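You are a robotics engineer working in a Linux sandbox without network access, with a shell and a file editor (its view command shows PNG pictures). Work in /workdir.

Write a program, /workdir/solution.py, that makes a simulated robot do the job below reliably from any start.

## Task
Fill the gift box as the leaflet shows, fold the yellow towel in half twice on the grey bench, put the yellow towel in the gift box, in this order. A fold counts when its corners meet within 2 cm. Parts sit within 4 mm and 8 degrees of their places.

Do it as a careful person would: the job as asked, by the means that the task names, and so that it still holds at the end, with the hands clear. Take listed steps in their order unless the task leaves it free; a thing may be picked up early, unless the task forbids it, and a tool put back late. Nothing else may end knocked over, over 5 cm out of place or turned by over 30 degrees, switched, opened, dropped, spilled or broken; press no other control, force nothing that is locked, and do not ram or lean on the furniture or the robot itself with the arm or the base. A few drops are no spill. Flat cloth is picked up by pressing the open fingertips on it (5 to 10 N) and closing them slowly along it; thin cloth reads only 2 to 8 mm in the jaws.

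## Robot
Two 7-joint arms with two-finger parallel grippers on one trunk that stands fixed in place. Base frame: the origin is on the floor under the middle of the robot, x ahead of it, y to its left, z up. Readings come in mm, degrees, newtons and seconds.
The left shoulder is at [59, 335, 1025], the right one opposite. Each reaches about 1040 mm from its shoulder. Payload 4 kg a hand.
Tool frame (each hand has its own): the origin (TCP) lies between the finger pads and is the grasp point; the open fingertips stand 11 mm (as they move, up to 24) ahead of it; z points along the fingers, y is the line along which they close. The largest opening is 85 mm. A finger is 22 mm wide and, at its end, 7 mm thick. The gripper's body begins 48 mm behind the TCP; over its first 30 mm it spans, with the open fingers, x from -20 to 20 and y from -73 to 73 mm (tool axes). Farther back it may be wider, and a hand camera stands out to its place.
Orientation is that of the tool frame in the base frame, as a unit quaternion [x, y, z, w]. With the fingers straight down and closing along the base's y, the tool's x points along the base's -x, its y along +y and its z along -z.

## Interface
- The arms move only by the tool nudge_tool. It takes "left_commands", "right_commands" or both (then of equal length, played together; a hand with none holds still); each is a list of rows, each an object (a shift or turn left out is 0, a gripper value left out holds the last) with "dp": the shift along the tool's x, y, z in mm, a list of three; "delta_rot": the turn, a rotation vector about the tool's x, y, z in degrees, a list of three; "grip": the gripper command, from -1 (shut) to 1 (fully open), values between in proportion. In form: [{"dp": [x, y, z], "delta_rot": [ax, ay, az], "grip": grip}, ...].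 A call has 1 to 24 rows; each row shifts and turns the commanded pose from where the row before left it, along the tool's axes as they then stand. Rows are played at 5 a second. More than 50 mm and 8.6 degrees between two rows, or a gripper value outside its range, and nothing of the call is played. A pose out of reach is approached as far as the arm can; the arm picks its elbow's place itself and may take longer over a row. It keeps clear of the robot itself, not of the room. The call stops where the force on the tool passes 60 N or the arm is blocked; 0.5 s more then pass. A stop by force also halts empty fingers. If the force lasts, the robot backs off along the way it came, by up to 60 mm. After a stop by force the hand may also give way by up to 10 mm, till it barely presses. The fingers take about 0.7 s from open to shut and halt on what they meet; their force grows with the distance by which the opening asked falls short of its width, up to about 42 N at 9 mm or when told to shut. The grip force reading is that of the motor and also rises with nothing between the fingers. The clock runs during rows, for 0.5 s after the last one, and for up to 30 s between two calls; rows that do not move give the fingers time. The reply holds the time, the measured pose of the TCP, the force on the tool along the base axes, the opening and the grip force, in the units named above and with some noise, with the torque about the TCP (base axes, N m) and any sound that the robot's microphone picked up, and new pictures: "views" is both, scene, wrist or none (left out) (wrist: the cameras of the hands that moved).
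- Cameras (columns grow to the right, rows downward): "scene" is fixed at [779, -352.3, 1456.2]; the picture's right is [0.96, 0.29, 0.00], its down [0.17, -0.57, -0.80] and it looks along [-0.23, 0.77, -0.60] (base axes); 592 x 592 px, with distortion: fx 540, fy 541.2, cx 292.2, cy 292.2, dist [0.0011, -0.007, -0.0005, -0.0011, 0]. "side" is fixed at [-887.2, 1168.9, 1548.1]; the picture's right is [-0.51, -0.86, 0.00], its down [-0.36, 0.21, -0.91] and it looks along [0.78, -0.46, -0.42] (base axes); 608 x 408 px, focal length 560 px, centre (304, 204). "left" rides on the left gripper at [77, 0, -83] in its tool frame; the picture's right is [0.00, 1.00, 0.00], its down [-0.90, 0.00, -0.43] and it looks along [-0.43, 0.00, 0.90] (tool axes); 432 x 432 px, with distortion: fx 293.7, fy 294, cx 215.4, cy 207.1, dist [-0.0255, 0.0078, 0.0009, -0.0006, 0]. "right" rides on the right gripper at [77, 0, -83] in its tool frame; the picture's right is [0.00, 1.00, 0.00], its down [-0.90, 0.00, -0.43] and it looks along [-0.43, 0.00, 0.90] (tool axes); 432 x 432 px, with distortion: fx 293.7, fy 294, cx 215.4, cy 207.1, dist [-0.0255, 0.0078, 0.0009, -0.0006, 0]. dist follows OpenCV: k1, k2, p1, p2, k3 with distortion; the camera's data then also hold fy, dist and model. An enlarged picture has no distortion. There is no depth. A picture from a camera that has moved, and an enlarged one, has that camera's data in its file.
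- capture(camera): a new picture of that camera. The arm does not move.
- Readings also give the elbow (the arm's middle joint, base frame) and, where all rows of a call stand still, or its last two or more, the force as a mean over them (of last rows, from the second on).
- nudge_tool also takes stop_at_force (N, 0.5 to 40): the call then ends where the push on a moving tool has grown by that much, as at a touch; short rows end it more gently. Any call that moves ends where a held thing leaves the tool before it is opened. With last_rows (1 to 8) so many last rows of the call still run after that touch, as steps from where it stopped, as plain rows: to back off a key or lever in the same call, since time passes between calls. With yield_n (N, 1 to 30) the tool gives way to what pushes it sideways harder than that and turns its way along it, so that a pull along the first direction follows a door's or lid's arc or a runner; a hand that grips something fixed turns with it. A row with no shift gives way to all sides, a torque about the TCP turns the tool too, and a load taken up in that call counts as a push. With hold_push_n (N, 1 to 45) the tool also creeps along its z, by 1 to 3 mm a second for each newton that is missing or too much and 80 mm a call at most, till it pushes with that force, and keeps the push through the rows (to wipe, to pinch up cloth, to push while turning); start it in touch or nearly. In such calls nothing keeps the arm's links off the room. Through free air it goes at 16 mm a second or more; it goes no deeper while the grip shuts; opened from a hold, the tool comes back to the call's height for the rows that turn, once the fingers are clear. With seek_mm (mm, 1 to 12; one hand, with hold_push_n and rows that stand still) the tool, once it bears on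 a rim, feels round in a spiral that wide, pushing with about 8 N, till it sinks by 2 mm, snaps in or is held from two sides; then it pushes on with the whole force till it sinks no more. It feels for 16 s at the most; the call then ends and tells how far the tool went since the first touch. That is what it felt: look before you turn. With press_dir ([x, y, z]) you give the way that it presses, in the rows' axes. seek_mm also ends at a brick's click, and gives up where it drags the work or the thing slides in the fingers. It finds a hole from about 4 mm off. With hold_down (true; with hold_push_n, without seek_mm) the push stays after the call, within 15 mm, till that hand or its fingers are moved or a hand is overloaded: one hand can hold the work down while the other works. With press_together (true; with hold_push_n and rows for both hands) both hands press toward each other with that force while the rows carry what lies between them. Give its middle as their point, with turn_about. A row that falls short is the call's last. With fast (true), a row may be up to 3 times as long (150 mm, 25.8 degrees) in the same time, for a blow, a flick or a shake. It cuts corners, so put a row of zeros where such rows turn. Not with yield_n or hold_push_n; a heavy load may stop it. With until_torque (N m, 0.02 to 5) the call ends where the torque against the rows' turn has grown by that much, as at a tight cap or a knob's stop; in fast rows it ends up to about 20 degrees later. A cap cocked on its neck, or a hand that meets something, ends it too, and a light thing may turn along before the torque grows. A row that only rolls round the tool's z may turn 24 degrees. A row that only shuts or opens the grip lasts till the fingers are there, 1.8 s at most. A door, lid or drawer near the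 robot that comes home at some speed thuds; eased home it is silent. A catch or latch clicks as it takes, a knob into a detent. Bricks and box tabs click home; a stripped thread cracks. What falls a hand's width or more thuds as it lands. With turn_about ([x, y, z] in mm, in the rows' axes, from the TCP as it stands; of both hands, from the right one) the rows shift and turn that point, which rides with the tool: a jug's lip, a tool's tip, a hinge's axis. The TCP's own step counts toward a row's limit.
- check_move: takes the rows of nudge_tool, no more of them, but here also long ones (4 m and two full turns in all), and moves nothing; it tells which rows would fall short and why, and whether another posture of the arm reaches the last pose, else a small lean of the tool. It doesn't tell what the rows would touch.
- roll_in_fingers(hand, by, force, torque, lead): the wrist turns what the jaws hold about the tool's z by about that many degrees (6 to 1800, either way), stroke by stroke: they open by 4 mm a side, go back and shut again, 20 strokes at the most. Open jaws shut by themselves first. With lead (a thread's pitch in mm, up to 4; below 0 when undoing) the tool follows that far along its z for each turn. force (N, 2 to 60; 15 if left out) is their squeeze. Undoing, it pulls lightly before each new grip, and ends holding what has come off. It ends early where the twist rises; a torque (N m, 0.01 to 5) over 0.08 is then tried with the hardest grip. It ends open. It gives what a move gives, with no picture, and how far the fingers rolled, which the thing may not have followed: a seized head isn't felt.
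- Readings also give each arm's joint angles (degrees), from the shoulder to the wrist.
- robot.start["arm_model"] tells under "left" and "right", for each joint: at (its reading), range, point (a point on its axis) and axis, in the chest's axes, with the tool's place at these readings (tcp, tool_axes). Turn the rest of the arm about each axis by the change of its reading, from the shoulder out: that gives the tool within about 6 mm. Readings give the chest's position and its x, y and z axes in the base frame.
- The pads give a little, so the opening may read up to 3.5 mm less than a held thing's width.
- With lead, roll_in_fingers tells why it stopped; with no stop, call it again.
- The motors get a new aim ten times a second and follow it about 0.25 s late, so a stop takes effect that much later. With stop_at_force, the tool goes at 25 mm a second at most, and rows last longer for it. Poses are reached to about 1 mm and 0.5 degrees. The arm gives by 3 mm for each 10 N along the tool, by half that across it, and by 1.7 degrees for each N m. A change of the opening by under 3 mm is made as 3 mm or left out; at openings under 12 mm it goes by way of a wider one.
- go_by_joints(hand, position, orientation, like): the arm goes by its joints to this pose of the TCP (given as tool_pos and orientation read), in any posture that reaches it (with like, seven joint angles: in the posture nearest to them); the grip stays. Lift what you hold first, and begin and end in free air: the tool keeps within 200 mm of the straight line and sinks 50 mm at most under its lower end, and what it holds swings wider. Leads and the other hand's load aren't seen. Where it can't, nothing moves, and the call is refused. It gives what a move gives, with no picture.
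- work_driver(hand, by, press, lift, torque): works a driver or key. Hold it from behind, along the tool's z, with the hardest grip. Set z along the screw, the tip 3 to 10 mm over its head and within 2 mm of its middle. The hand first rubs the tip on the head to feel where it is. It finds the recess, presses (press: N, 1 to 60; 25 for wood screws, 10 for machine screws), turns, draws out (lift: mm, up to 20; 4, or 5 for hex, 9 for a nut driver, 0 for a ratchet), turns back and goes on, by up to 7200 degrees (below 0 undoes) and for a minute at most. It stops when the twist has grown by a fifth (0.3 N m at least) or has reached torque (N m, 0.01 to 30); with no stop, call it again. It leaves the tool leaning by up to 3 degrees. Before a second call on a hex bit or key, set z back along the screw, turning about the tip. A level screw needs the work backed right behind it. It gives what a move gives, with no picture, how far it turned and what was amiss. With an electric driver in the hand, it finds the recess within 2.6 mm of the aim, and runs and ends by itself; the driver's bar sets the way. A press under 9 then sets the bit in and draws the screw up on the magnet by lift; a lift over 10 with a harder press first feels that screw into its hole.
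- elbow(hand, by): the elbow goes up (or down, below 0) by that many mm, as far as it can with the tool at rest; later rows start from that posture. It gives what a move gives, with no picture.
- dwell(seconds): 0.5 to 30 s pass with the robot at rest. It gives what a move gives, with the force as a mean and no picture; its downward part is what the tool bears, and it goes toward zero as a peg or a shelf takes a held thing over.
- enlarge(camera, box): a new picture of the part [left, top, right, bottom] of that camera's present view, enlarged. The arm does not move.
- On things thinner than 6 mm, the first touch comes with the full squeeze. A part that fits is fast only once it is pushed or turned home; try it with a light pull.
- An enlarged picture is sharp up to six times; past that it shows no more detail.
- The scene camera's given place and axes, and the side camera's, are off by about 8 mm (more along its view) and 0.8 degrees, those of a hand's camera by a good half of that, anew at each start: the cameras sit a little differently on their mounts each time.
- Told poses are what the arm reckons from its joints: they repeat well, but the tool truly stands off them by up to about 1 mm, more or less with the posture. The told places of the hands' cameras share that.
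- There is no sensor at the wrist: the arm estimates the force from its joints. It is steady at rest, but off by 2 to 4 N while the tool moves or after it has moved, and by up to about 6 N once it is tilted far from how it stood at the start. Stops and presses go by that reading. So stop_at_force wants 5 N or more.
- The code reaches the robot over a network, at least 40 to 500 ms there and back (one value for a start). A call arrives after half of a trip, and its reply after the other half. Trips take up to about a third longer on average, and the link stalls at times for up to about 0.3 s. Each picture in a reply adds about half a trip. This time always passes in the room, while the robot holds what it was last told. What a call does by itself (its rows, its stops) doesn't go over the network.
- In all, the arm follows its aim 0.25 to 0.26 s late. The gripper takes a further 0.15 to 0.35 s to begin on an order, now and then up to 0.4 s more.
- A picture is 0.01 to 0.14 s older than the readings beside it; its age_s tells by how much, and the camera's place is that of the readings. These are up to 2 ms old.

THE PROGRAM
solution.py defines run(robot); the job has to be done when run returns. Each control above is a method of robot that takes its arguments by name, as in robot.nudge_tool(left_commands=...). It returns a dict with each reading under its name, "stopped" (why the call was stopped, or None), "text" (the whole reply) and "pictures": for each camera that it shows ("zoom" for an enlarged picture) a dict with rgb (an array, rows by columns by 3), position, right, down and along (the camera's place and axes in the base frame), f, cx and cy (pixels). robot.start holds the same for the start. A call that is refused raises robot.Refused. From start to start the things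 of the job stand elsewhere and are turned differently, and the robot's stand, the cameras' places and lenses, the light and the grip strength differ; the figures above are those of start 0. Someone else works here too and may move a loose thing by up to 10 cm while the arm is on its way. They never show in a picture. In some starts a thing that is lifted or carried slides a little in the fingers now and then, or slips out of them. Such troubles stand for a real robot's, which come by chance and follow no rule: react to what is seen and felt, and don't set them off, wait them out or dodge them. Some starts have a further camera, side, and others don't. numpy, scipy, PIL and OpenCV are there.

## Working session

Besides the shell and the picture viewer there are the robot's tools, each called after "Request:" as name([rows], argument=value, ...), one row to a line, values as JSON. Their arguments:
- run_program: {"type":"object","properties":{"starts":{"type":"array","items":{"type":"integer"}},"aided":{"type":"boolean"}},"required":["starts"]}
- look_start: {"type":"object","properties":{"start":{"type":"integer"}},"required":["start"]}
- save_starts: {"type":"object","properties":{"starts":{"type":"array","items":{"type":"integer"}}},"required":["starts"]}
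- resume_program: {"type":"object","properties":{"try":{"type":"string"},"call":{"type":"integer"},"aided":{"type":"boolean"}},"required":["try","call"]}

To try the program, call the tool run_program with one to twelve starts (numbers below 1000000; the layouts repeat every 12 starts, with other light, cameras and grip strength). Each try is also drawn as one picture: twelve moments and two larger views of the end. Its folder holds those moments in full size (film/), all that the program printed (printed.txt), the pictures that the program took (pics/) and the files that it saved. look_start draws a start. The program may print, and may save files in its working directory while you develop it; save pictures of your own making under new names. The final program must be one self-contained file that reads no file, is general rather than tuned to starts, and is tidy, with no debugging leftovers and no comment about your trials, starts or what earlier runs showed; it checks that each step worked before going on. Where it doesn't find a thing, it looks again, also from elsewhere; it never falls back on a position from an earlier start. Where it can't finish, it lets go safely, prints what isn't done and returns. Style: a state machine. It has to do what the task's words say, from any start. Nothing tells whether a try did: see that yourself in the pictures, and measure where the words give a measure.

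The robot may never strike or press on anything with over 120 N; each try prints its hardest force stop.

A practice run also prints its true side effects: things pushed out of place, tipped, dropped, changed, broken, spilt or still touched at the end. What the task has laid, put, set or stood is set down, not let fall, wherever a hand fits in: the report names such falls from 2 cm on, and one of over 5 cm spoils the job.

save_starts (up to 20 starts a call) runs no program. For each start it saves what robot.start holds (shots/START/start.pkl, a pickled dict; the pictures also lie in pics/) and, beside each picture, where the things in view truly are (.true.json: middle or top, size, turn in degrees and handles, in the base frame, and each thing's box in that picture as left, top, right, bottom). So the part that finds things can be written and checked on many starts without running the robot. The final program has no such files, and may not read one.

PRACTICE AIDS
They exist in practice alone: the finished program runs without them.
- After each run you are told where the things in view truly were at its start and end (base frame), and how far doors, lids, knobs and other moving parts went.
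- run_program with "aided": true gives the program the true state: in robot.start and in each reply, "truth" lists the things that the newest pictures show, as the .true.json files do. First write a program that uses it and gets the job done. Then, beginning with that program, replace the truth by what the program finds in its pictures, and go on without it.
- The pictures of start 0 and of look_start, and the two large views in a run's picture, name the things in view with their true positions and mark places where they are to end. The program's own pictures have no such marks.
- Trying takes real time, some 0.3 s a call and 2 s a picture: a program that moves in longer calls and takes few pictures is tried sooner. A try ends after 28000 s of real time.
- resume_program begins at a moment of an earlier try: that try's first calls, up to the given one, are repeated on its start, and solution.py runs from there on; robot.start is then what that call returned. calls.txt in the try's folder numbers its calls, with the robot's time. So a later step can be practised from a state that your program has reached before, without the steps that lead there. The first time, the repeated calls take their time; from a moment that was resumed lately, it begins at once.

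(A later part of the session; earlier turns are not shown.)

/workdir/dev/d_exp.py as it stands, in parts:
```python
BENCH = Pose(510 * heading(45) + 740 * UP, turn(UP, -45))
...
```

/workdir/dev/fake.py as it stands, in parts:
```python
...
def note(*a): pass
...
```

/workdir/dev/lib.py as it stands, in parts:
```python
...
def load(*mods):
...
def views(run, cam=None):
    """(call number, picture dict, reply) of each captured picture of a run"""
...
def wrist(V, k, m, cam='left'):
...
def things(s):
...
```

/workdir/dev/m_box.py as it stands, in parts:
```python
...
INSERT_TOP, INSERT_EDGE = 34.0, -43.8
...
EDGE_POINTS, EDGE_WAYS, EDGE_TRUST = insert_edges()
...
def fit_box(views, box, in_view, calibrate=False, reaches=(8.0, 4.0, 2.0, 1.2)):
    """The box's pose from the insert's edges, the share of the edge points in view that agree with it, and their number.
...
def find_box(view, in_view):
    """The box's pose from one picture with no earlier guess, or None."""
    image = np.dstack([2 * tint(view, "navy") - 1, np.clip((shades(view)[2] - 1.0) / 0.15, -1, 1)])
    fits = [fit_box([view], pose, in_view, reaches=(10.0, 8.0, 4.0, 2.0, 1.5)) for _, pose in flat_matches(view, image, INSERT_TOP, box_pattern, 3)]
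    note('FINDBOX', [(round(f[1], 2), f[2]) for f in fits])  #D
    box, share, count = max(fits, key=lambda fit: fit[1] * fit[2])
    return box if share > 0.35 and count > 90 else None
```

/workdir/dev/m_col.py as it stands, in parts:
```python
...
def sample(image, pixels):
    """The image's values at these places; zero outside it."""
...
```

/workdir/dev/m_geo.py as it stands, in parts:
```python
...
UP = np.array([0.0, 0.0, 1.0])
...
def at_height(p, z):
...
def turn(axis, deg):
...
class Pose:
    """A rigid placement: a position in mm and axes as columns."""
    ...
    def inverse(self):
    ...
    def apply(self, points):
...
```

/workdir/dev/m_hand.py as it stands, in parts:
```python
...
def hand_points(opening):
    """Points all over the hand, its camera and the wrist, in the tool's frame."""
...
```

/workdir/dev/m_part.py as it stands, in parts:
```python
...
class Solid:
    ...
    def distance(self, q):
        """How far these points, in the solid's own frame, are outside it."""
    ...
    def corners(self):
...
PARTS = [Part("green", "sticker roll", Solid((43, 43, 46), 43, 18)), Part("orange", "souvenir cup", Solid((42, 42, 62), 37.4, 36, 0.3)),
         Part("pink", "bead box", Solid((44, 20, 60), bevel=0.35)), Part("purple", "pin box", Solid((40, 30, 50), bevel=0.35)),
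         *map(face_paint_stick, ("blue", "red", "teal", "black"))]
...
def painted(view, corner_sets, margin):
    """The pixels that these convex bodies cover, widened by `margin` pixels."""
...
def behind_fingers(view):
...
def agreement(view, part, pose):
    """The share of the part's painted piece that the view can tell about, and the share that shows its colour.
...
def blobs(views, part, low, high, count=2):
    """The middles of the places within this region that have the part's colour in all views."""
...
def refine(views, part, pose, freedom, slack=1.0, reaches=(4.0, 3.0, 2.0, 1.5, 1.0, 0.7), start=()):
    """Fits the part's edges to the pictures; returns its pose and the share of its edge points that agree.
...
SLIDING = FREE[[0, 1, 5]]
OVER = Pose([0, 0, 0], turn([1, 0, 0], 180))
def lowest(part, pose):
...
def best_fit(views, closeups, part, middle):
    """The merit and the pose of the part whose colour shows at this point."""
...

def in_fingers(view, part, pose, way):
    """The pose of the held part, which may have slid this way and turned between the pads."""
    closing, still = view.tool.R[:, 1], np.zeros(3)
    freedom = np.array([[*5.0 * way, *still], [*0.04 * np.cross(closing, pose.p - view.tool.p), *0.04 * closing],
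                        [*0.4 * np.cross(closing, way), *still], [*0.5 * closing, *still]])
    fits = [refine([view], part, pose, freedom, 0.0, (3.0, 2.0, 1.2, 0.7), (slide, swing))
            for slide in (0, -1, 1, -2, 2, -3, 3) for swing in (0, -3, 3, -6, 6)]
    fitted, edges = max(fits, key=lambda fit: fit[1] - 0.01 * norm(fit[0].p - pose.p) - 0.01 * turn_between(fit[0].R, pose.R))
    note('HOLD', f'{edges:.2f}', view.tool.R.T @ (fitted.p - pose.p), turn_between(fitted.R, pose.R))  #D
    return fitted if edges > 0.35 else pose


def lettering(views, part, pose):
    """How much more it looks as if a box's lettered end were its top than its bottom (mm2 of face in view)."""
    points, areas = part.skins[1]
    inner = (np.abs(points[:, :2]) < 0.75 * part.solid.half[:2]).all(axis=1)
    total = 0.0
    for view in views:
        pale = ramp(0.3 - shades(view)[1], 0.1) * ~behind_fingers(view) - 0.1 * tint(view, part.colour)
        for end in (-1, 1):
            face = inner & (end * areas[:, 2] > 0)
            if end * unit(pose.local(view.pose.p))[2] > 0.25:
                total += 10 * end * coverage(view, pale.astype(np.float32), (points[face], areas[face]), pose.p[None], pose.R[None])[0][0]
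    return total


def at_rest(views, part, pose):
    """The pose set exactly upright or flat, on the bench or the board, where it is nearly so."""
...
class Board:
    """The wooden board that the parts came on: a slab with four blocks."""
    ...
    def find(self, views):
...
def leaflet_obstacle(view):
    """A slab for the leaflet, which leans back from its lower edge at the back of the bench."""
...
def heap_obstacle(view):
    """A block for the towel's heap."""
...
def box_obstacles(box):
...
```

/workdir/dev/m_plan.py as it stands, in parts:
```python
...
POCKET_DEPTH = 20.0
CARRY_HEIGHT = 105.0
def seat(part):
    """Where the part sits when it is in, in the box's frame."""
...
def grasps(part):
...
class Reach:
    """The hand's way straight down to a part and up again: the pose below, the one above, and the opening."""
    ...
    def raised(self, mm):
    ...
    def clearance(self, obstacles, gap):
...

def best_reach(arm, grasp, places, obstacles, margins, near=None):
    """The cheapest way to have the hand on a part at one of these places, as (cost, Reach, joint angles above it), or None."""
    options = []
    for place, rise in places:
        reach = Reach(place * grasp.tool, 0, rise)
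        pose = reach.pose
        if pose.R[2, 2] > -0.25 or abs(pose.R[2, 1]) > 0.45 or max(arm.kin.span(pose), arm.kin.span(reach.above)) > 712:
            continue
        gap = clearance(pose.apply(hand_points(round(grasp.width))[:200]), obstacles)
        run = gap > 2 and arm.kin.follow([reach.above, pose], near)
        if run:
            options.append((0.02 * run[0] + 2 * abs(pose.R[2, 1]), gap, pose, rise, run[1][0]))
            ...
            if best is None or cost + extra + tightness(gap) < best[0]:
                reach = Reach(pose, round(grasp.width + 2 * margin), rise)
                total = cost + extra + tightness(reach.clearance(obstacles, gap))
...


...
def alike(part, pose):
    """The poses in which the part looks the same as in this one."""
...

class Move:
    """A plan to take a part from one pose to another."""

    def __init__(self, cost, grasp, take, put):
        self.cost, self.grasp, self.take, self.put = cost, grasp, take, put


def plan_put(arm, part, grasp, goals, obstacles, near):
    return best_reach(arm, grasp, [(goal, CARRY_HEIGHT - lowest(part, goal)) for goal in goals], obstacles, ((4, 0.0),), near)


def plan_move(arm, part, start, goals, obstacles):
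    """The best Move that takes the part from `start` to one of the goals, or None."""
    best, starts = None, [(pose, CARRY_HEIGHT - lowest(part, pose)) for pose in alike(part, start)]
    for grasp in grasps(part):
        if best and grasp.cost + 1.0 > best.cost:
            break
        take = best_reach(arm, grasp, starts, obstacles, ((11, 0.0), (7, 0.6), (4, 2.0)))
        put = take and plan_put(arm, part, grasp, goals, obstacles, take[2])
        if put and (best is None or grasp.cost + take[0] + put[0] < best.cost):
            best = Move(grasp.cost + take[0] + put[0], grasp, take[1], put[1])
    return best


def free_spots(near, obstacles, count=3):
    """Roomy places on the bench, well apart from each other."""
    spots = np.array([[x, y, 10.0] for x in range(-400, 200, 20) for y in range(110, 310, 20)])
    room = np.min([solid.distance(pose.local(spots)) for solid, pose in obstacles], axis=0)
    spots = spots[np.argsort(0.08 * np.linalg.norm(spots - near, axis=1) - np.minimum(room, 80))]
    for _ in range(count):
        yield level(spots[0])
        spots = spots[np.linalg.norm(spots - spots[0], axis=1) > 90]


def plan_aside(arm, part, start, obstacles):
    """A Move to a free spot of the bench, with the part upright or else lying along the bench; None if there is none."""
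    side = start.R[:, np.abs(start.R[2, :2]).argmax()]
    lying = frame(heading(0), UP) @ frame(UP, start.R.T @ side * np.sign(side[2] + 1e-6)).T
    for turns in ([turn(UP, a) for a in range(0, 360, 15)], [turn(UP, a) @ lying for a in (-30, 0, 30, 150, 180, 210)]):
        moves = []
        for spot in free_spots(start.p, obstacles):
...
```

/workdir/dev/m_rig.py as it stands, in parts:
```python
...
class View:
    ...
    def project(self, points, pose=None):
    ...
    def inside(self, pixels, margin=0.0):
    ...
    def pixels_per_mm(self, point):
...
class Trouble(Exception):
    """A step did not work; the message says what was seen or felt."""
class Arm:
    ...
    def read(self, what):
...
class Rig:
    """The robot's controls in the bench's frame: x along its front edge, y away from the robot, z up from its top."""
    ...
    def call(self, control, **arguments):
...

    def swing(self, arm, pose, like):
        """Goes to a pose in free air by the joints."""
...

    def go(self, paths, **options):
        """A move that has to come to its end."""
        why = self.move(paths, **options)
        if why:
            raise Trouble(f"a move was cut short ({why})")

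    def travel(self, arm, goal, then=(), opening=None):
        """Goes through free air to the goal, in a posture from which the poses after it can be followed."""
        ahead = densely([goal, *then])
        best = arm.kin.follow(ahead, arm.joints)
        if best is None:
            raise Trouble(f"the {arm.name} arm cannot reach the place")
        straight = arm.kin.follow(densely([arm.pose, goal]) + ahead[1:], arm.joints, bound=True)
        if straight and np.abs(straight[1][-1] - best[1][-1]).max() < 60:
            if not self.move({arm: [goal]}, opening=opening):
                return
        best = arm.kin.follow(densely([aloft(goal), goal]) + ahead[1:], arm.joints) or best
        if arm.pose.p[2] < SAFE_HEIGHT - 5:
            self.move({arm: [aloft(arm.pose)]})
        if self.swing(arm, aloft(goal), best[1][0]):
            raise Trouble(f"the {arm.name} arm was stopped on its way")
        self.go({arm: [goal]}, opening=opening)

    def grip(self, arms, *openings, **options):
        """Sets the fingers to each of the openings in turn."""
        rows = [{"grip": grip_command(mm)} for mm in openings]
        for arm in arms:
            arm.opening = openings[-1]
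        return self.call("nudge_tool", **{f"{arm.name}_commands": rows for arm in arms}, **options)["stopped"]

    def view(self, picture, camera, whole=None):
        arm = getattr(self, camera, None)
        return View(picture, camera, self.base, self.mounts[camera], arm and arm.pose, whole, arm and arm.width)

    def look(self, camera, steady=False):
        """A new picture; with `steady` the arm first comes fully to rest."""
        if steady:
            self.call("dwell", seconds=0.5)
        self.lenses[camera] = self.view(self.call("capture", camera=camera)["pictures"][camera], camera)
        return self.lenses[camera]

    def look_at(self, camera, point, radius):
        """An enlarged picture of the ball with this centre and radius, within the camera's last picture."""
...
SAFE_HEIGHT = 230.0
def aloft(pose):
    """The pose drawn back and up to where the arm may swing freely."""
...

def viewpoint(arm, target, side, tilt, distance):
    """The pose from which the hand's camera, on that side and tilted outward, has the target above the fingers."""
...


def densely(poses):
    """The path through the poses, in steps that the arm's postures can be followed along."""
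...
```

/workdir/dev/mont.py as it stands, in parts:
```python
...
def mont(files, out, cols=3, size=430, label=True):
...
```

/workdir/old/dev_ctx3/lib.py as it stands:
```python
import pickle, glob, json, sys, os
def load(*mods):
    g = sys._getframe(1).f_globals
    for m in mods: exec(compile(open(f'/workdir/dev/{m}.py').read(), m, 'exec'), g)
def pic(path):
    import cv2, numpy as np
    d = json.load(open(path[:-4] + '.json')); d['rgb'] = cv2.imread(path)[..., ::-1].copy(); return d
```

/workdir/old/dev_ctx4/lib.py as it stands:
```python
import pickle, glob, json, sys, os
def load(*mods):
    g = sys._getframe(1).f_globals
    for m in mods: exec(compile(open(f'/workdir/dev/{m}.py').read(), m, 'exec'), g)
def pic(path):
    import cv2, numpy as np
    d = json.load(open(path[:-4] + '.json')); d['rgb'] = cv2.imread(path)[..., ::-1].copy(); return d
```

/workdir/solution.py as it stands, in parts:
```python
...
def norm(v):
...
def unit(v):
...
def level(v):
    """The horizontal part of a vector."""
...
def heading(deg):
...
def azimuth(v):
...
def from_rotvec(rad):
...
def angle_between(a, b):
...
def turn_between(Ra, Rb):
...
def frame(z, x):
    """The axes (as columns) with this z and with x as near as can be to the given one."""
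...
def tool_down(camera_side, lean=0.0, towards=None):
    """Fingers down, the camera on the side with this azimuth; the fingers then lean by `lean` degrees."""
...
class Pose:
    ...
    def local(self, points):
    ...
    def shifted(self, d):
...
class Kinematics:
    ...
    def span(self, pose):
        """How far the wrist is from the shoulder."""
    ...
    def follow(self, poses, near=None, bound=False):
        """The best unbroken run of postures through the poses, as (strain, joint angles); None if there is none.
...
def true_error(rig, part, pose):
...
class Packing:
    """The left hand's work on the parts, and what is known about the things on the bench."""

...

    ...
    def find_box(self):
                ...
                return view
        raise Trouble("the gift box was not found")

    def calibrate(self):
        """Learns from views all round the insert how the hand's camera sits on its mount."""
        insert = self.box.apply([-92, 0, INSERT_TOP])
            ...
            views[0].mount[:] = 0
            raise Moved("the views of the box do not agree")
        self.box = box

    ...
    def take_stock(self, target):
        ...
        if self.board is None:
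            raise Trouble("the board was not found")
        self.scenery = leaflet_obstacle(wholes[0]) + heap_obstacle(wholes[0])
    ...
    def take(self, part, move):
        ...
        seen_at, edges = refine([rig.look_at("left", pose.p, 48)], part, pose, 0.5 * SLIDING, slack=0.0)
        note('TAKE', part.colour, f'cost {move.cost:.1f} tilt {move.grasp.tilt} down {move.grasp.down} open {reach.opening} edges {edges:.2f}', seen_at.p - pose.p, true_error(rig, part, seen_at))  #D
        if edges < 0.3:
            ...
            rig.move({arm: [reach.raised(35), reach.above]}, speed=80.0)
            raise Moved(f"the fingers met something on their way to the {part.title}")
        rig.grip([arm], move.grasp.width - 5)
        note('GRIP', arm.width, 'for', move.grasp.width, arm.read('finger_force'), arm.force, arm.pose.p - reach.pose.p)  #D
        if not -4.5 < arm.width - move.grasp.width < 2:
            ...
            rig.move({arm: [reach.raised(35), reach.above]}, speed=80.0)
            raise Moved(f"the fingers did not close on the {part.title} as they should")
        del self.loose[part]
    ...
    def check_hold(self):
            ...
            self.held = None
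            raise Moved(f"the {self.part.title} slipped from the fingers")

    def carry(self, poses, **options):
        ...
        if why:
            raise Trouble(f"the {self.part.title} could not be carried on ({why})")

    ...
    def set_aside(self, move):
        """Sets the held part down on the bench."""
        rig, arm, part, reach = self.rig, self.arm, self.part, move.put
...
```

View /workdir/runs/002_start0/pics/001_zoom.png

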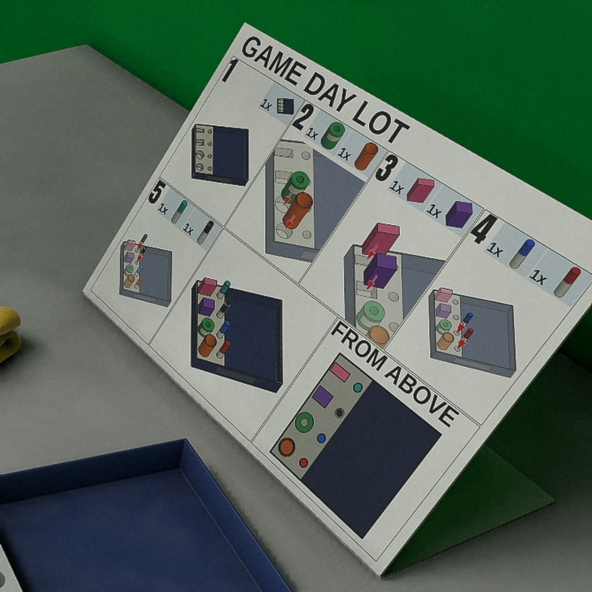

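```bash
cd /workdir/dev; cat > t_l.py <<'E'
from lib import *
load('m_geo','m_kin','m_rig','d_exp','m_col'); from mont import mont
ims=[]; base=BENCH.inverse()
for s in range(12):
    V=views(f'029_start{s}'); best=None
    for k,(p,r) in V.items():
        t=[t for t in r.get('truth',[]) if t['name'].startswith('leaflet') and 'centre' in t]
        if not t or 'left_tool_pos' not in r: continue
        v=wrist(V,k,np.zeros(6)); c=base.apply(t[0]['centre']); px=v.project(c); sc=v.pixels_per_mm(c)*(v.inside(px,40))
        if best is None or sc>best[0]: best=sc,v,c,t[0]
    if best is None: continue
    _,v,c,t=best; L=Pose(at_height(c,0),turn(UP,t['yaw']+45))*Pose([0,-96,0],turn([1,0,0],-30))
    u,w=np.meshgrid(np.arange(-230,230,1.),np.arange(330,-20,-1.)); ims.append(sample(v.rgb,v.project(L.apply(np.stack([u,0*u,w],-1))))[...,::-1].copy())
mont(ims,'/workdir/v/a.png',4,440); print(len(ims))
E
python3 t_l.py
```

```text
12
```

View /workdir/v/a.png

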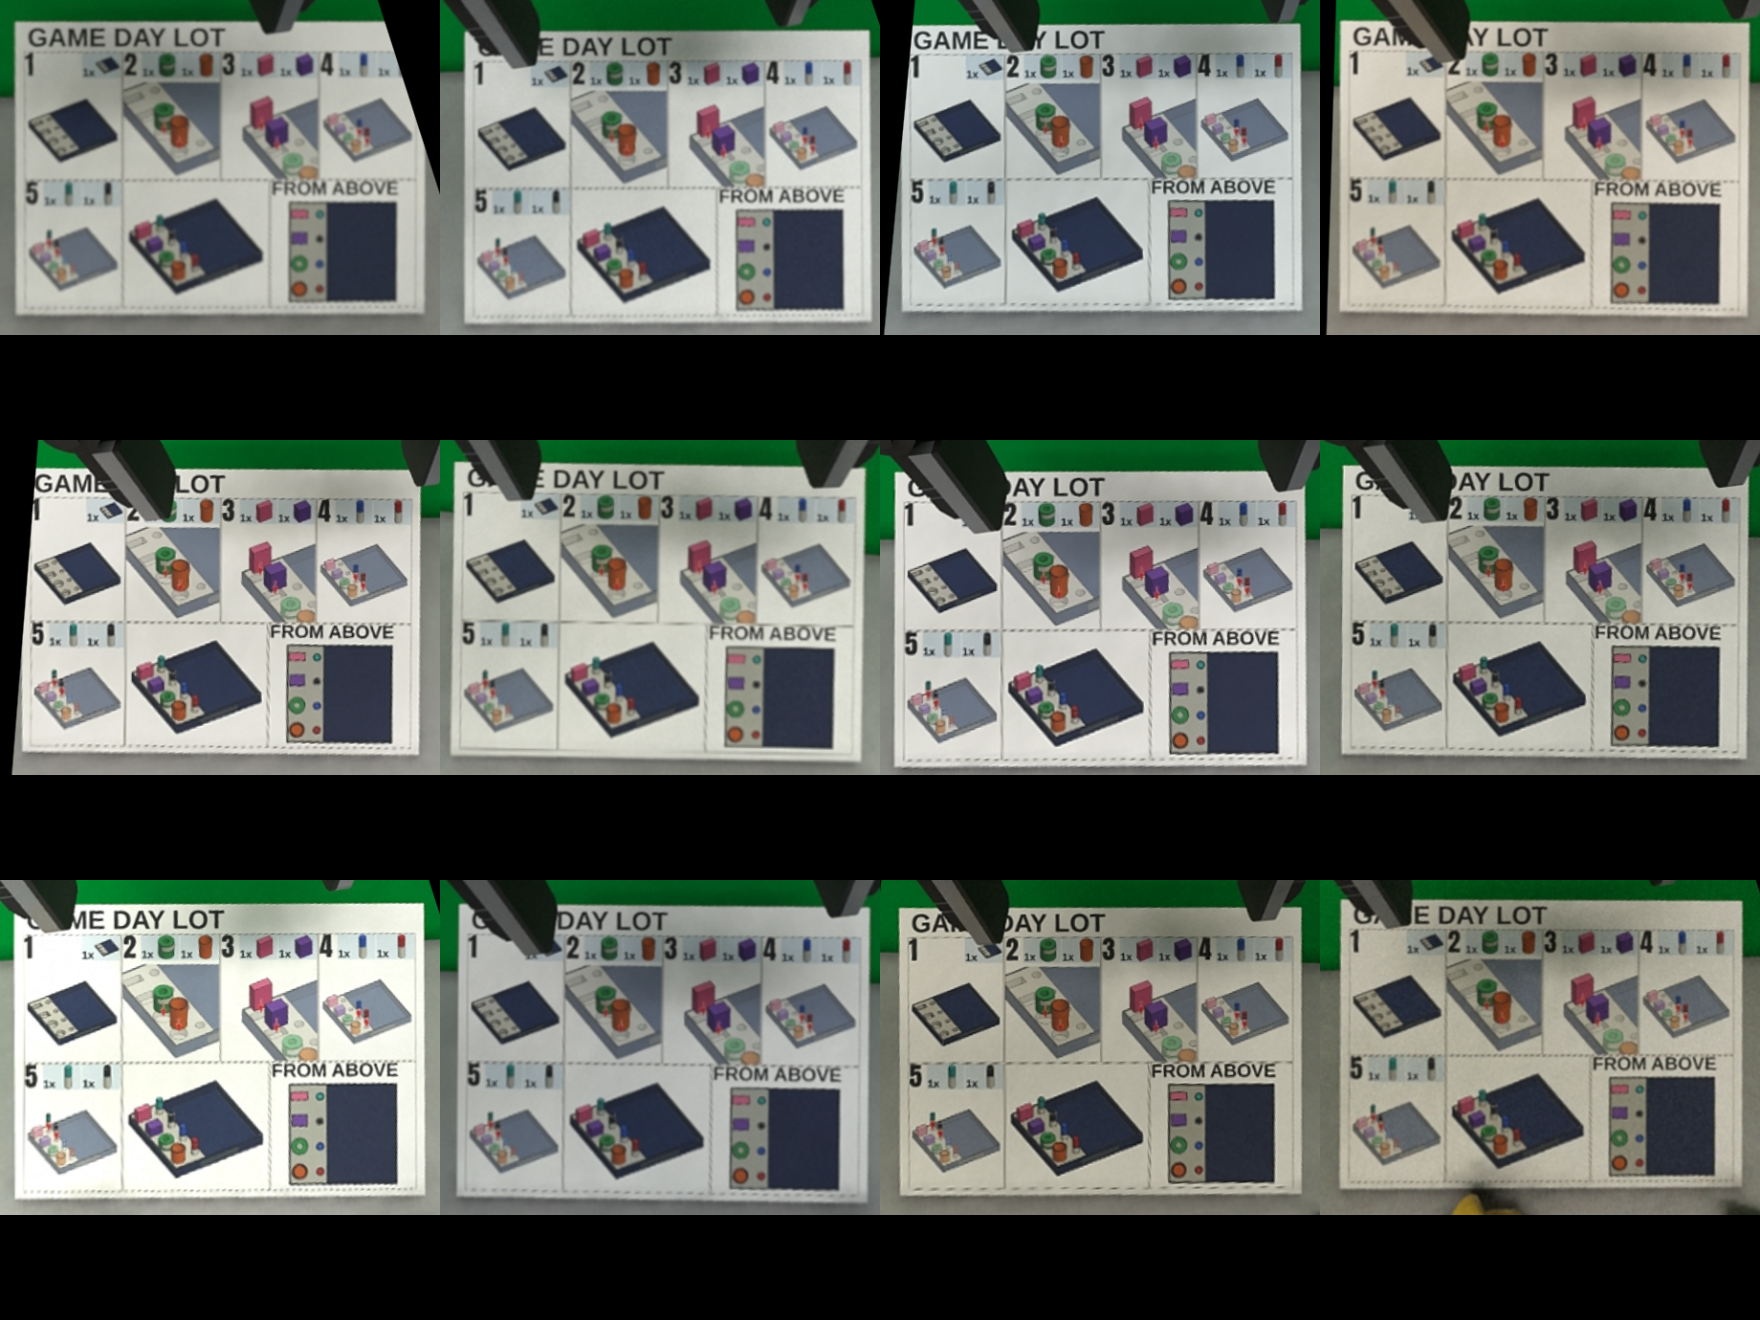

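```bash
cd /workdir/dev; python3 - <<'E'
s=open('m_rig.py').read()
a=s.index('    def swing('); b=s.index('    def grip(')
s=s[:a]+'''    def go(self, paths, **options):
        """A move that has to come to its end."""
        why = self.move(paths, **options)
        if why:
            raise Trouble(f"a move was cut short ({why})")

    def swing(self, arm, pose, like):
        """Goes to a pose in free air by the joints; tells whether there was a way."""
        told = self.base.inverse() * pose
        try:
            why = self.call("go_by_joints", hand=arm.name, position=told.p.tolist(),
                            orientation=Rotation.from_matrix(told.R).as_quat().tolist(), like=[float(a) for a in like])["stopped"]
        except self.robot.Refused:
            return False
        if why:
            raise Trouble(f"the {arm.name} arm was stopped on its way ({why})")
        return True

    def travel(self, arm, goal, then=(), opening=None):
        """Goes through free air to the goal, in a posture from which the poses after it can be followed."""
        kin, ahead = arm.kin, densely([goal, *then])
        best = kin.follow(ahead, arm.joints)
        if best is None:
            raise Trouble(f"the {arm.name} arm cannot reach the place")
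        for way in ways_between(arm.pose, goal):
            run = kin.follow(densely([arm.pose, *way]) + ahead[1:], arm.joints, bound=True)
            if run and np.abs(run[1][-1] - best[1][-1]).max() < 60:
                if not self.move({arm: way}, opening=opening):
                    return
                break
        high = kin.follow(densely([aloft(goal), goal]) + ahead[1:], arm.joints)
        entry, posture = (aloft(goal), high[1][0]) if high else (goal, best[1][0])
        if arm.pose.p[2] < SAFE_HEIGHT - 5:
            self.move({arm: [aloft(arm.pose)]})
        if not self.swing(arm, entry, posture):
            between = azimuth(unit(arm.pose.p - kin.shoulder) + unit(goal.p - kin.shoulder))
            hub = Pose(at_height(kin.shoulder + 450 * heading(between), SAFE_HEIGHT + 40), tool_down(between))
            if not (self.swing(arm, hub, kin.follow([hub])[1][0]) and self.swing(arm, entry, posture)):
                raise Trouble(f"the {arm.name} arm finds no way to the place")
        self.go({arm: [goal]}, opening=opening)

'''+s[b:]
s=s.replace('''def viewpoint(''','''def ways_between(a, b):
    """Ways through free air: straight, if the hand stays high enough so, and aloft, rolling either way round."""
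    rim = [[x, y * side, z] for x, y, z in ((0, 45, 24), (102, 18, -78), (82, 47, -166), (0, 73, -60), (-56, 21, -86)) for side in (-1, 1)]
    lows = [pose.apply(rim)[:, 2].min() for pose in densely([a, b])]
    if min(lows) > min(lows[0], lows[-1], 110) - 12:
        yield [b]
    high_a, high_b = aloft(a), aloft(b)
    swing = unit(np.cross(a.R[:, 2], b.R[:, 2])) * math.radians(angle_between(a.R[:, 2], b.R[:, 2]))
    roll = azimuth((from_rotvec(swing) @ a.R).T @ b.R[:, 0])
    for roll in (roll, roll - math.copysign(360, roll)):
        yield [*(Pose(high_a.p + t * (high_b.p - high_a.p), from_rotvec(t * swing) @ a.R @ turn(UP, t * roll)) for t in np.linspace(0, 1, 5)), b]


def viewpoint(''')
open('m_rig.py','w').write(s)

s=open('m_plan.py').read()
a=s.index('class Move:')
s=s[:a]+'''class Move:
    """A plan to take a part from one pose to another."""

    def __init__(self, cost, grasp, take, put):
        self.cost, self.grasp, self.take, self.put = cost, grasp, take, put


def plan_put(arm, part, tool, width, goals, obstacles, near):
    return best_reach(arm, part, tool, width, goals, obstacles, ((4, 0.0),), near)


def plan_move(arm, part, start, goals, obstacles):
    """The best Move that takes the part from `start` to one of the goals, or None."""
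    best, starts = None, alike(part, start)
    for grasp in grasps(part):
        if best and grasp.cost + 1.0 > best.cost:
            break
        take = best_reach(arm, part, grasp.tool, grasp.width, starts, obstacles, ((11, 0.0), (7, 0.6), (4, 2.0)))
        put = take and plan_put(arm, part, grasp.tool, grasp.width, goals, obstacles, take[2])
        if put and (best is None or grasp.cost + take[0] + put[0] < best.cost):
            best = Move(grasp.cost + take[0] + put[0], grasp, take[1], put[1])
    return best


def free_spots(near, obstacles, count=3):
    """Roomy places on the bench, well apart from each other."""
    spots = np.array([[x, y, 10.0] for x in range(-400, 200, 20) for y in range(110, 310, 20)])
    room = np.min([solid.distance(pose.local(spots)) for solid, pose in obstacles], axis=0)
    spots = spots[np.argsort(0.08 * np.linalg.norm(spots - near, axis=1) - np.minimum(room, 80))]
    for _ in range(count):
        yield level(spots[0])
        spots = spots[np.linalg.norm(spots - spots[0], axis=1) > 90]


def resting_places(part, start, spot, lying):
    """The poses of the part at this spot of the bench: upright, or lying along the bench."""
    side = start.R[:, np.abs(start.R[2, :2]).argmax()]
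    flat = frame(heading(0), UP) @ frame(UP, start.R.T @ side * np.sign(side[2] + 1e-6)).T
    turns = [turn(UP, a) @ flat for a in (-30, 0, 30, 150, 180, 210)] if lying else [turn(UP, a) for a in range(0, 360, 15)]
    return [Pose(spot - lowest(part, Pose([0, 0, 0], R)) * UP, R) for R in turns]


def plan_aside(arm, part, start, obstacles):
    """A Move to a free spot of the bench, with the part upright if that can be done; None if there is none."""
    for lying in (False, True):
        moves = []
        for spot in free_spots(start.p, obstacles + [(part.solid, start)]):
            moves += filter(None, [plan_move(arm, part, start, resting_places(part, start, spot, lying), obstacles)])
            if moves and moves[-1].cost < 5.5:
                break
        if moves:
            return min(moves, key=lambda move: move.cost)
    return None
'''
s=s.replace('''def best_reach(arm, grasp, places, obstacles, margins, near=None):
    """The cheapest way to have the hand on a part at one of these places, as (cost, Reach, joint angles above it), or None."""
    options = []
    for place, rise in places:
        reach = Reach(place * grasp.tool, 0, rise)
        pose = reach.pose
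        if pose.R[2, 2] > -0.25 or abs(pose.R[2, 1]) > 0.45 or max(arm.kin.span(pose), arm.kin.span(reach.above)) > 712:
            continue
        gap = clearance(pose.apply(hand_points(round(grasp.width))[:200]), obstacles)''','''def best_reach(arm, part, tool, width, places, obstacles, margins, near=None):
    """The cheapest way to have the hand on the part at one of these places, as (cost, Reach, joint angles above it), or None.

    `tool` is the hand's pose in the part's frame; `margins` are the gaps beside the open fingers to try, with their costs."""
    options = []
    for place in places:
        pose = place * tool
        if pose.R[2, 2] > -0.25 or abs(pose.R[2, 1]) > 0.45:
            continue
        rise = CARRY_HEIGHT - lowest(part, place)
        reach = Reach(pose, 0, rise)
        if max(arm.kin.span(pose), arm.kin.span(reach.above)) > 712:
            continue
        gap = clearance(pose.apply(hand_points(round(width))[:200]), obstacles)''')
s=s.replace("reach = Reach(pose, round(grasp.width + 2 * margin), rise)","reach = Reach(pose, round(width + 2 * margin), rise)")
open('m_plan.py','w').write(s)

s=open('m_part.py').read()
a=s.index('def in_fingers('); b=s.index('def lettering(')
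s=s[:a]+'''def in_fingers(view, part, pose, way, doubt):
    """The pose of the held part, which may have slid this way and turned between the pads; `doubt` weighs against that."""
    closing, still, reaches = view.tool.R[:, 1], np.zeros(3), (3.0, 2.0, 1.2, 0.7)
    freedom = np.array([[*5.0 * way, *still], [*0.04 * np.cross(closing, pose.p - view.tool.p), *0.04 * closing],
                        [*0.3 * np.cross(closing, way), *still], [*0.4 * closing, *still]])
    firm, edges = refine([view], part, pose, freedom * [[0.1], [0.05], [1], [1]], 0.0, reaches[1:])
    fits = [refine([view], part, pose, freedom, 0.0, reaches, (slide, swing)) for slide in range(-3, 4) for swing in range(-6, 7, 3)]
    slid, better = max(fits, key=lambda fit: fit[1] - 0.01 * norm(fit[0].p - pose.p) - 0.01 * turn_between(fit[0].R, pose.R))
    note('HOLD', f'{edges:.2f} {better:.2f}', view.tool.R.T @ (firm.p - pose.p), view.tool.R.T @ (slid.p - pose.p), turn_between(slid.R, pose.R))  #D
    return slid if better > max(edges + doubt, 0.35) else firm if edges > 0.35 else pose


def is_gone(view, part, pose):
    seen, right = agreement(view, part, pose)
    return seen > 0.4 and right < 0.38 * seen


'''+s[b:]
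open('m_part.py','w').write(s)
E
cat > m_pack.py <<'E'


# ---------------------------------------------------------------- filling the box

RIGHT_PARKED = Pose([400.0, -350.0, 260.0], tool_down(75))
SURVEY_SIDES = (((-15, 18), (195, 18), (250, 20)), ((30, 22), (150, 22), (90, -15)))
# Where to try next, across and along the fingers' closing line, when a part has come down on its pocket's rim.
PROBES = [(0, 0), (1.5, 0), (-1.5, 0), (0, 1.4), (0, -1.4), (3, 0), (-3, 0), (1.8, 1.5), (-1.8, -1.5), (1.8, -1.5), (-1.8, 1.5), (4.5, 0), (-4.5, 0)]


class Packing:
    """The left hand's work on the parts, and what is known about the things on the bench."""

    def __init__(self, rig):
        self.rig, self.arm = rig, rig.left
        self.box = self.board = None
        self.leaflet, self.heap, self.loose, self.seated = [], [], {}, []
        self.part = self.held = self.width = None

    def poses(self):
        return {**self.loose, **{part: self.box * seat(part) for part in self.seated}}

    def obstacles(self, but=None):
        board = [(solid, self.board * Pose(middle)) for solid, middle in Board.pieces]
        heap = [(solid, pose) for solid, pose in self.heap if but not in self.loose or solid.distance(pose.local(self.loose[but].p)) > 15]
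        others = [(part.solid, pose) for part, pose in self.poses().items() if part is not but]
        return self.leaflet + heap + board + box_obstacles(self.box) + others

    def next_part(self):
        return next((part for part in PARTS if part not in self.seated), None)

    # Looking

    def look_from(self, target, side, tilt, distance):
        self.rig.travel(self.arm, viewpoint(self.arm, np.array(target, float), side, tilt, distance), opening=None if self.held else 85.0)
        return self.rig.look("left", steady=True)

    def overview(self, x, y):
        return self.look_from([x, y, 0], 90, -17, 520)

    def in_view(self, view, box):
        """Which of the insert's edge points show, with neither the fingers nor a part before them."""
        bodies = [(box * seat(part)).apply(np.maximum(part.solid.corners(), [-99, -99, POCKET_DEPTH - part.solid.half[2]]) * [1.04, 1.04, 1])
                  for part in self.seated]
        mask = behind_fingers(view) | painted(view, bodies, 1)
        if self.held:
            mask |= painted(view, [(view.tool * self.held).apply(self.part.solid.corners())], 5)
        pixels = view.project(box.apply(EDGE_POINTS))
        return view.inside(pixels, 6) & (sample(mask.astype(np.float32), pixels[None])[0] < 0.1)

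    def find_box(self):
        for x, y in ([self.box.p[:2]] if self.box else []) + [(300, 230), (420, 200), (150, 200), (350, 120)]:
            view = self.overview(x, y)
            box = find_box(view, self.in_view)
            if box:
                self.box = box
                note('BOX', box.p, azimuth(box.R[:, 0]))  #D
                return view
        raise Trouble("the gift box was not found")

    def see_box(self, reaches, least):
        """Corrects the box's pose from where the hand is; `least` is the share of its edges that has to agree."""
        view = self.rig.look("left", steady=True)
        box, share, count = fit_box([view], self.box, self.in_view, reaches=reaches)
        note('SEEBOX', f'{share:.2f} of {count}', (box.p - self.box.p), azimuth(self.box.R.T @ box.R[:, 0]) * 10)  #D
        if count > 50 and share < least:
            raise Trouble("the box is not where it was")
        if share * count > 30 and share > 0.5:
            self.box = box
        return view

    def calibrate(self):
        """Learns from views all round the insert how the hand's camera sits on its mount."""
        insert = self.box.apply([-92, 0, INSERT_TOP])
        outward = azimuth(insert - self.arm.kin.shoulder)
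        views = [self.look_from(insert, outward + side, tilt, 380) for side, tilt in ((90, -35), (90, 20), (0, -25), (-90, 20), (-90, -35))]
        box = fit_box(views, self.box, self.in_view, calibrate=True, reaches=(10.0, 6.0, 3.0, 1.5, 1.2))[0]
        shares = [fit_box([view], box, self.in_view, reaches=(1.5,))[1] for view in views]
        note('CALIB', np.round(shares, 2).tolist(), box.p, azimuth(box.R[:, 0]), views[0].mount[:3], np.degrees(views[0].mount[3:]) * 10)  #D
        if min(shares) < 0.3:
            views[0].mount[:] = 0
            raise Trouble("the views of the box do not agree")
        self.box = level_with_bench(box)

    def survey(self, parts, x, sides, overview=None):
        """Looks at the bench round x from three sides, and notes the poses of the parts found there."""
        region = (x - 290, -50, 4), (x + 290, 440, 125)
        wholes, closeups = [overview or self.overview(x, 220)], {part: [] for part in parts}
        for side, tilt in sides:
            view = self.look_from([x, 190, 30], side, tilt, 400)
            wholes.append(view)
            for part in parts:
                for spot in blobs(wholes, part, *region, count=3 if part.colour == "black" else 1):
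                    if view.inside(view.project(spot), 10):
                        closeups[part].append(self.rig.look_at("left", spot, 60))
        for part in parts:
            for spot in blobs(wholes, part, *region, count=3):
                near = [view for view in closeups[part] if view.inside(view.project(spot), 70)]
                merit, pose = best_fit(wholes, near, part, spot) if len(near) > 1 else (0, None)
                if merit > 1.25:
                    self.note_part(part, at_rest(near, part, pose), near)
                    note('PART', part.colour, merit * 100, self.poses()[part].p, self.poses()[part].R[:, 2] * 100, true_error(self.rig, part, self.poses()[part]))  #D
                    break
        return wholes

    def note_part(self, part, pose, views):
        """Notes a part as in its place or as loose. The top of a box is its lettered end."""
        there = (self.box * seat(part)).inverse() * pose
        if norm(there.p) < 3.5 and angle_between(there.R[:, 2], UP) < 5:
            self.seated.append(part)
        else:
            self.loose[part] = pose if part.solid.foot or lettering(views, part, pose) > 0 else pose * OVER

    def take_stock(self):
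        """Finds the board, what else is in the way, and the parts whose places are not known."""
        def missing():
            return [part for part in PARTS if part not in self.poses()]

        x = self.board.p[0] if self.board else self.arm.kin.shoulder[0] - 75
        view = self.overview(x, 220)
        self.loose = {part: pose for part, pose in self.loose.items() if not is_gone(view, part, pose)}
        wholes = self.survey(missing(), x, SURVEY_SIDES[0], view) if missing() else [view]
        self.board = Board().find(wholes) or self.board
        if self.board is None:
            raise Trouble("the board was not found")
        self.leaflet, self.heap = leaflet_obstacle(view) or self.leaflet, heap_obstacle(view) or self.heap
        for x, sides in ((x + 280, 0), (self.box.p[0], 0), (x, 1), (x - 120, 1), (x + 280, 1), (self.box.p[0] + 100, 1)):
            if self.next_part() in missing():
                self.survey(missing(), x, SURVEY_SIDES[sides])
        if self.next_part() in missing():
            raise Trouble(f"the {self.next_part().title} was not found")

    def check_box(self):
        """Looks again at the parts that were put in, closely at those that seem amiss."""
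        view = self.find_box()
        doubtful = [part for part in self.seated if not self.sits(view, part)]
        self.seated = [part for part in self.seated if part not in doubtful]
        for sides in SURVEY_SIDES:
            doubtful = [part for part in doubtful if part not in self.poses()]
            if doubtful:
                self.survey(doubtful, self.box.apply([-92, 0, 0])[0], sides, view)

    def sits(self, view, part):
        pose = self.box * seat(part)
        seen, edges = refine([view], part, pose, np.diag([0.5, 0.5, 4.0, 0.05, 0.05, 0.01]), 0.3, (4.0, 3.0, 2.0, 1.2))
        note('SITS', part.colour, np.round(agreement(view, part, pose), 2).tolist(), f'{edges:.2f}', seen.p - pose.p, turn_between(seen.R, pose.R))  #D
        return not is_gone(view, part, pose) and norm(seen.p - pose.p) < 4 and turn_between(seen.R, pose.R) < 6

    # Taking

    def plan(self, part):
        """What to move next so that this part can go in: a part, its Move, and whether that leads into the pocket."""
        pose, obstacles = self.loose[part], self.obstacles(part)
        direct = plan_move(self.arm, part, pose, alike(part, self.box * seat(part)), obstacles)
        if direct and direct.cost < 6.8:
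            return part, direct, True
        aside = plan_aside(self.arm, part, pose, obstacles)
        if direct and (aside is None or aside.cost > direct.cost - 1):
            return part, direct, True
        if aside:
            return part, aside, False
        for other in sorted(self.loose, key=lambda other: norm(self.loose[other].p - pose.p))[1:4]:
            aside = plan_aside(self.arm, other, self.loose[other], self.obstacles(other))
            if aside:
                return other, aside, False
        del self.loose[part]
        raise Trouble(f"the hand cannot get at the {part.title}")

    def check_loose(self):
        view = self.rig.look("left", steady=True)
        for part in [part for part, pose in self.loose.items() if is_gone(view, part, pose)]:
            del self.loose[part]
            raise Trouble(f"the {part.title} is not where it was")

    def take(self, part, move):
        """Grips the part as planned, if the last looks find all as it was, and lifts it."""
        rig, arm, reach, planned = self.rig, self.arm, move.take, self.loose[part]
        rig.travel(arm, reach.above, [reach.pose], opening=reach.opening)
        self.check_loose()
        pose, edges = refine([rig.look_at("left", planned.p, 48)], part, planned, 0.5 * SLIDING, slack=0.0)
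        note('TAKE', part.colour, f'cost {move.cost:.1f} tilt {move.grasp.tilt} down {move.grasp.down} open {reach.opening} edges {edges:.2f}', pose.p - planned.p, true_error(rig, part, pose))  #D
        if edges < 0.22:
            del self.loose[part]
            raise Trouble(f"the {part.title} is not where it was")
        reach = Reach(pose * planned.inverse() * reach.pose, reach.opening, (reach.above.p - reach.pose.p)[2])
        fingertips = reach.pose.apply(hand_points(reach.opening))[:, 2].min()
        rig.go({arm: [reach.raised(max(25, pose.apply(part.solid.corners())[:, 2].max() + 12 - fingertips))]}, speed=120.0)
        self.check_loose()
        del self.loose[part]
        if rig.move({arm: [reach.pose]}, speed=25.0, stop_at_force=7):
            raise Trouble(f"the fingers met something on their way to the {part.title}")
        rig.grip([arm], move.grasp.width - 5)
        note('GRIP', arm.width, 'for', move.grasp.width, arm.read('finger_force'), arm.force, arm.pose.p - reach.pose.p)  #D
        if not -3.8 < arm.width - move.grasp.width < 2:
            rig.grip([arm], reach.opening)
            raise Trouble(f"the fingers did not close on the {part.title} as they should")
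        self.part, self.width = part, move.grasp.width
        self.held = arm.pose.inverse() * pose.shifted(reach.pose.R[:, 1] * (reach.pose.R[:, 1] @ (arm.pose.p - reach.pose.p)))
        self.carry([reach.raised(35), reach.above], speed=100.0)

    def check_hold(self):
        if self.arm.width < self.width - 3.8:
            self.held = None
            raise Trouble(f"the {self.part.title} slipped from the fingers")

    def carry(self, poses, **options):
        why = self.rig.move({self.arm: poses}, **options)
        self.check_hold()
        if why:
            raise Trouble(f"the {self.part.title} could not be carried on ({why})")

    # Putting

    def see_hold(self, way, doubt):
        part, tool = self.part, self.arm.pose
        pose = tool * self.held
        seen = in_fingers(self.rig.look_at("left", pose.p, part.solid.half[2] + 16), part, pose, way, doubt)
        note('HELD prior', true_error(self.rig, part, pose), 'fit', true_error(self.rig, part, seen))  #D
        self.held = tool.inverse() * seen

    def way_to(self, goals):
        """The hand's way to the best of these places for the held part and that place; None if there is none."""
        put = plan_put(self.arm, self.part, self.held.inverse(), self.width, goals, self.obstacles(), self.arm.joints)
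        return put and put[1]

    def insert(self, reach, least):
        """Sets the held part into its pocket; `least` is the share of the box's edges that has to be where expected."""
        rig, arm, part = self.rig, self.arm, self.part
        goal = min(alike(part, seat(part)), key=lambda pose: turn_between(self.box.R @ pose.R, (reach.pose * self.held).R))
        if part.solid.foot:
            goal = Pose(goal.p, frame(UP, self.box.R.T @ (reach.pose * self.held).R[:, 0]))

        def over(height, probe=(0, 0)):
            pose = (self.box * goal * self.held.inverse()).shifted(height * UP)
            return pose.shifted(probe[0] * np.cross(pose.R[:, 1], UP) + probe[1] * pose.R[:, 1])

        def lower(probe):
            self.carry([over(POCKET_DEPTH + 5, probe)], speed=40.0)
            why = rig.move({arm: [over(-12, probe)]}, speed=14.0, stop_at_force=6)
            self.check_hold()
            note('IN', probe, why and why[:16], self.box.R.T @ (arm.pose.p - over(0).p), arm.force)  #D
            return (arm.pose.p - over(0).p)[2]

        rig.travel(arm, reach.above, [reach.pose])
        self.check_hold()
        self.see_box((8.0, 4.0, 2.0, 1.2), least)
        self.see_hold(UP, 0.12)
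        self.carry([over(POCKET_DEPTH + 55), over(POCKET_DEPTH + 14)], speed=70.0)
        self.see_box((3.0, 1.5, 1.0), 0.28)
        height = lower((0, 0))
        if height > POCKET_DEPTH - 7:
            if height > POCKET_DEPTH - 2:
                self.held = arm.pose.inverse() * (arm.pose * self.held).shifted((POCKET_DEPTH - height) * UP)
            self.carry([arm.pose.shifted(10 * UP)], speed=40.0)
            self.see_box((3.0, 1.5, 1.0), 0.28)
            self.see_hold(np.cross(arm.pose.R[:, 1], UP), 0.0)
            for probe in PROBES:
                if lower(probe) < POCKET_DEPTH - 7:
                    break
                self.carry([arm.pose.shifted(7 * UP)], speed=40.0)
            else:
                self.carry([over(POCKET_DEPTH + 70)], speed=70.0)
                raise Trouble(f"the {part.title} does not go into its pocket")
        self.release(reach.opening)
        self.seated.append(part)
        if not self.sits(self.see_box((3.0, 1.5, 1.0), 0.0), part):
            self.check_box()

    def release(self, opening):
        reach = Reach(self.arm.pose, opening, 90)
        self.rig.grip([self.arm], opening)
        self.held = None
        self.rig.move({self.arm: [reach.raised(35), reach.above]}, speed=100.0)

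    def set_aside(self, reach):
        """Sets the held part down on the bench."""
        rig, arm, goal = self.rig, self.arm, reach.pose * self.held
        rig.travel(arm, reach.above, [reach.pose])
        self.check_hold()
        rig.look("left", steady=True)
        self.see_hold(goal.R[:, 2], 0.12)
        pose = goal * self.held.inverse()
        self.carry([pose.shifted(18 * UP)], speed=80.0)
        why = rig.move({arm: [pose.shifted(-10 * UP)]}, speed=14.0, stop_at_force=5)
        note('ASIDE', why and why[:16], arm.pose.p - pose.p, arm.force)  #D
        self.loose[self.part] = goal
        self.release(reach.opening)

    def put_down(self):
        """Frees the hand of the part it holds, at any free spot."""
        pose = self.arm.pose * self.held
        for lying in (False, True):
            for spot in free_spots(pose.p, self.obstacles()):
                reach = self.way_to(resting_places(self.part, pose, spot, lying))
                if reach:
                    return self.set_aside(reach)
        self.rig.move({self.arm: [self.arm.pose.shifted(-pose.p[2] * UP)]}, speed=20.0, stop_at_force=5)
        return self.release(self.width + 12)

    def back_off(self):
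        """Lifts the hand straight out from among the things."""
        if self.arm.pose.p[2] < 150:
            reach = Reach(self.arm.pose, 0, 90)
            self.rig.move({self.arm: [reach.raised(35), reach.above]}, speed=80.0)
E
sed -i 's/self.box = level_with_bench(box)/self.box = box/' m_pack.py
sed -i 's/return box if share > 0.35 and count > 90 else None/return box if share > 0.4 and count > 40 else None/' m_box.py
cat > m_job1.py <<'E'


# ---------------------------------------------------------------- the job

class Job:
    """The state machine. Each state does one step, checks it, and returns the next state."""

    def __init__(self, robot):
        self.rig = Rig(robot, BENCH)
        self.packing = Packing(self.rig)
        self.setbacks, self.moves = 0, 0
        self.plan = None

    def run(self):
        state = self.prepare
        while state:
            try:
                state = state()
            except (Trouble, self.rig.robot.Refused) as trouble:
                note('TROUBLE', state.__name__, trouble)  #D
                self.setbacks += 1
                state = self.recovery(state) if self.setbacks < 7 else None

    def recovery(self, state):
        if state == self.prepare:
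            return self.prepare
        if self.packing.held:
            return self.aim_again if state == self.put_in else self.put_down
        return self.look_again

    def prepare(self):
        self.rig.travel(self.rig.right, RIGHT_PARKED)
        self.packing.find_box()
        self.packing.calibrate()
        return self.choose

    def look_again(self):
        self.packing.back_off()
        self.packing.take_stock()
        return self.choose

    def choose(self):
        packing = self.packing
        part = packing.next_part()
        if part is None:
            return self.check_parts
        if part not in packing.loose:
            packing.take_stock()
            return self.choose
        self.plan = packing.plan(part)
        return self.take

    def take(self):
        part, move, into_pocket = self.plan
        self.packing.take(part, move)
        return self.put_in if into_pocket else self.set_aside

    def put_in(self):
        self.packing.insert(self.plan[1].put, 0.6)
        return self.choose

    def aim_again(self):
        """Finds the box anew with the part in the hand, and tries its pocket once more."""
        packing = self.packing
        packing.back_off()
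        packing.find_box()
        reach = packing.way_to(alike(packing.part, packing.box * seat(packing.part)))
        if reach is None:
            return self.put_down
        packing.insert(reach, 0.28)
        return self.choose

    def set_aside(self):
        self.packing.set_aside(self.plan[1].put)
        return self.choose

    def put_down(self):
        self.packing.back_off()
        self.packing.put_down()
        return self.choose

    def check_parts(self):
        self.packing.check_box()
        return self.choose if self.packing.next_part() else None


def run(robot):
    job = Job(robot); job.run(); print('seated', len(job.packing.seated), 'setbacks', job.setbacks)
E
./mk m_col.py m_out.py m_box.py m_part.py m_hand.py m_plan.py m_pack.py m_job1.py; python3 -m pyflakes ../solution.py 2>/dev/null | head; cat fake.py | head -60
```

```text
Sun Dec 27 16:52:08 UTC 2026
"""kinematic stand-in for the robot: checks that the arms can follow the rows"""
from lib import *
load('m_geo','m_kin','m_rig','d_exp','m_col','m_out','m_box','m_part','m_hand','m_cloth')
def note(*a): pass
class Fake:
    class Refused(Exception): pass
    def __init__(s,n):
        s.start=pickle.load(open(f'/workdir/shots/{n}/start.pkl','rb')); s.r={k:v for k,v in s.start.items()}
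        s.r['truth']=json.load(open(f'/workdir/shots/{n}/pics/000_scene.true.json'))['things']; s.start['truth']=s.r['truth']
        s.K={h:Kinematics(s.start['arm_model'][h],Pose(s.start['chest position'])) for h in('left','right')}
        s.P={h:Pose(s.r[h+'_tool_pos'],Rotation.from_quat(s.r[h+'_orientation']).as_matrix()) for h in s.K}; s.t=0; s.tag=''
    def put(s,h,P,q):
        s.P[h]=P; s.r[h+'_tool_pos']=P.p; s.r[h+'_orientation']=Rotation.from_matrix(P.R).as_quat(); s.r[h+'_joint angles']=q; s.r[h+'_width']=5
    def gap(s):
        A,Bb=[np.vstack([k[0],k[1].backed(60).p]) for k in (s.K[h].skeleton(s.r[h+'_joint angles']) for h in('left','right'))]
        f=lambda X:np.vstack([np.linspace(X[i],X[i+1],12) for i in range(3)])
        return np.linalg.norm(f(A)[:,None]-f(Bb)[None],axis=2).min()
    def nudge_tool(s,left_commands=None,right_commands=None,**kw):
        runs={}
        for h,rows in(('left',left_commands),('right',right_commands)):
            if not rows: continue
            ps=[s.P[h]]
            for r in rows: ps.append(ps[-1]*Pose(r.get('dp',[0,0,0]),from_rotvec(np.radians(r.get('delta_rot',[0,0,0])))))
            f=s.K[h].follow(ps,np.array(s.r[h+'_joint angles']),True)
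            if f is None: print('  FAIL',s.tag,h,BENCH.local(ps[-1].p).round(),[int(s.K[h].follow([p]) is not None) for p in ps],np.round(s.r[h+'_joint angles'])); f=(0,[s.K[h].follow([ps[-1]])[1][0]]*len(ps))
            runs[h]=(ps,f[1]); 
        g=1e9;sl=1e9
        for i in range(len(ps)):
            for h,(p,q) in runs.items(): s.put(h,p[i],q[i]); sl=min(sl,s.K[h].slack(q[i]))
            g=min(g,s.gap())
        s.t+=len(ps)*.2+.6
        if g<120 or sl<3: print('  tight',s.tag,'gap',round(g),'slack',round(sl),str({h:(BENCH.local(s.P[h].p).round().astype(int).tolist(),np.round(s.r[h+'_joint angles']).astype(int).tolist()) for h in s.P}).replace(', ',','))
        return dict(s.r,stopped=None)
    def go_by_joints(s,hand,position,orientation,like):
        print('  swing',s.tag,hand,BENCH.local(position).round(),np.round(like)); s.t+=4
        s.put(hand,Pose(position,Rotation.from_quat(orientation).as_matrix()),np.array(like)); return dict(s.r,stopped=None)
```

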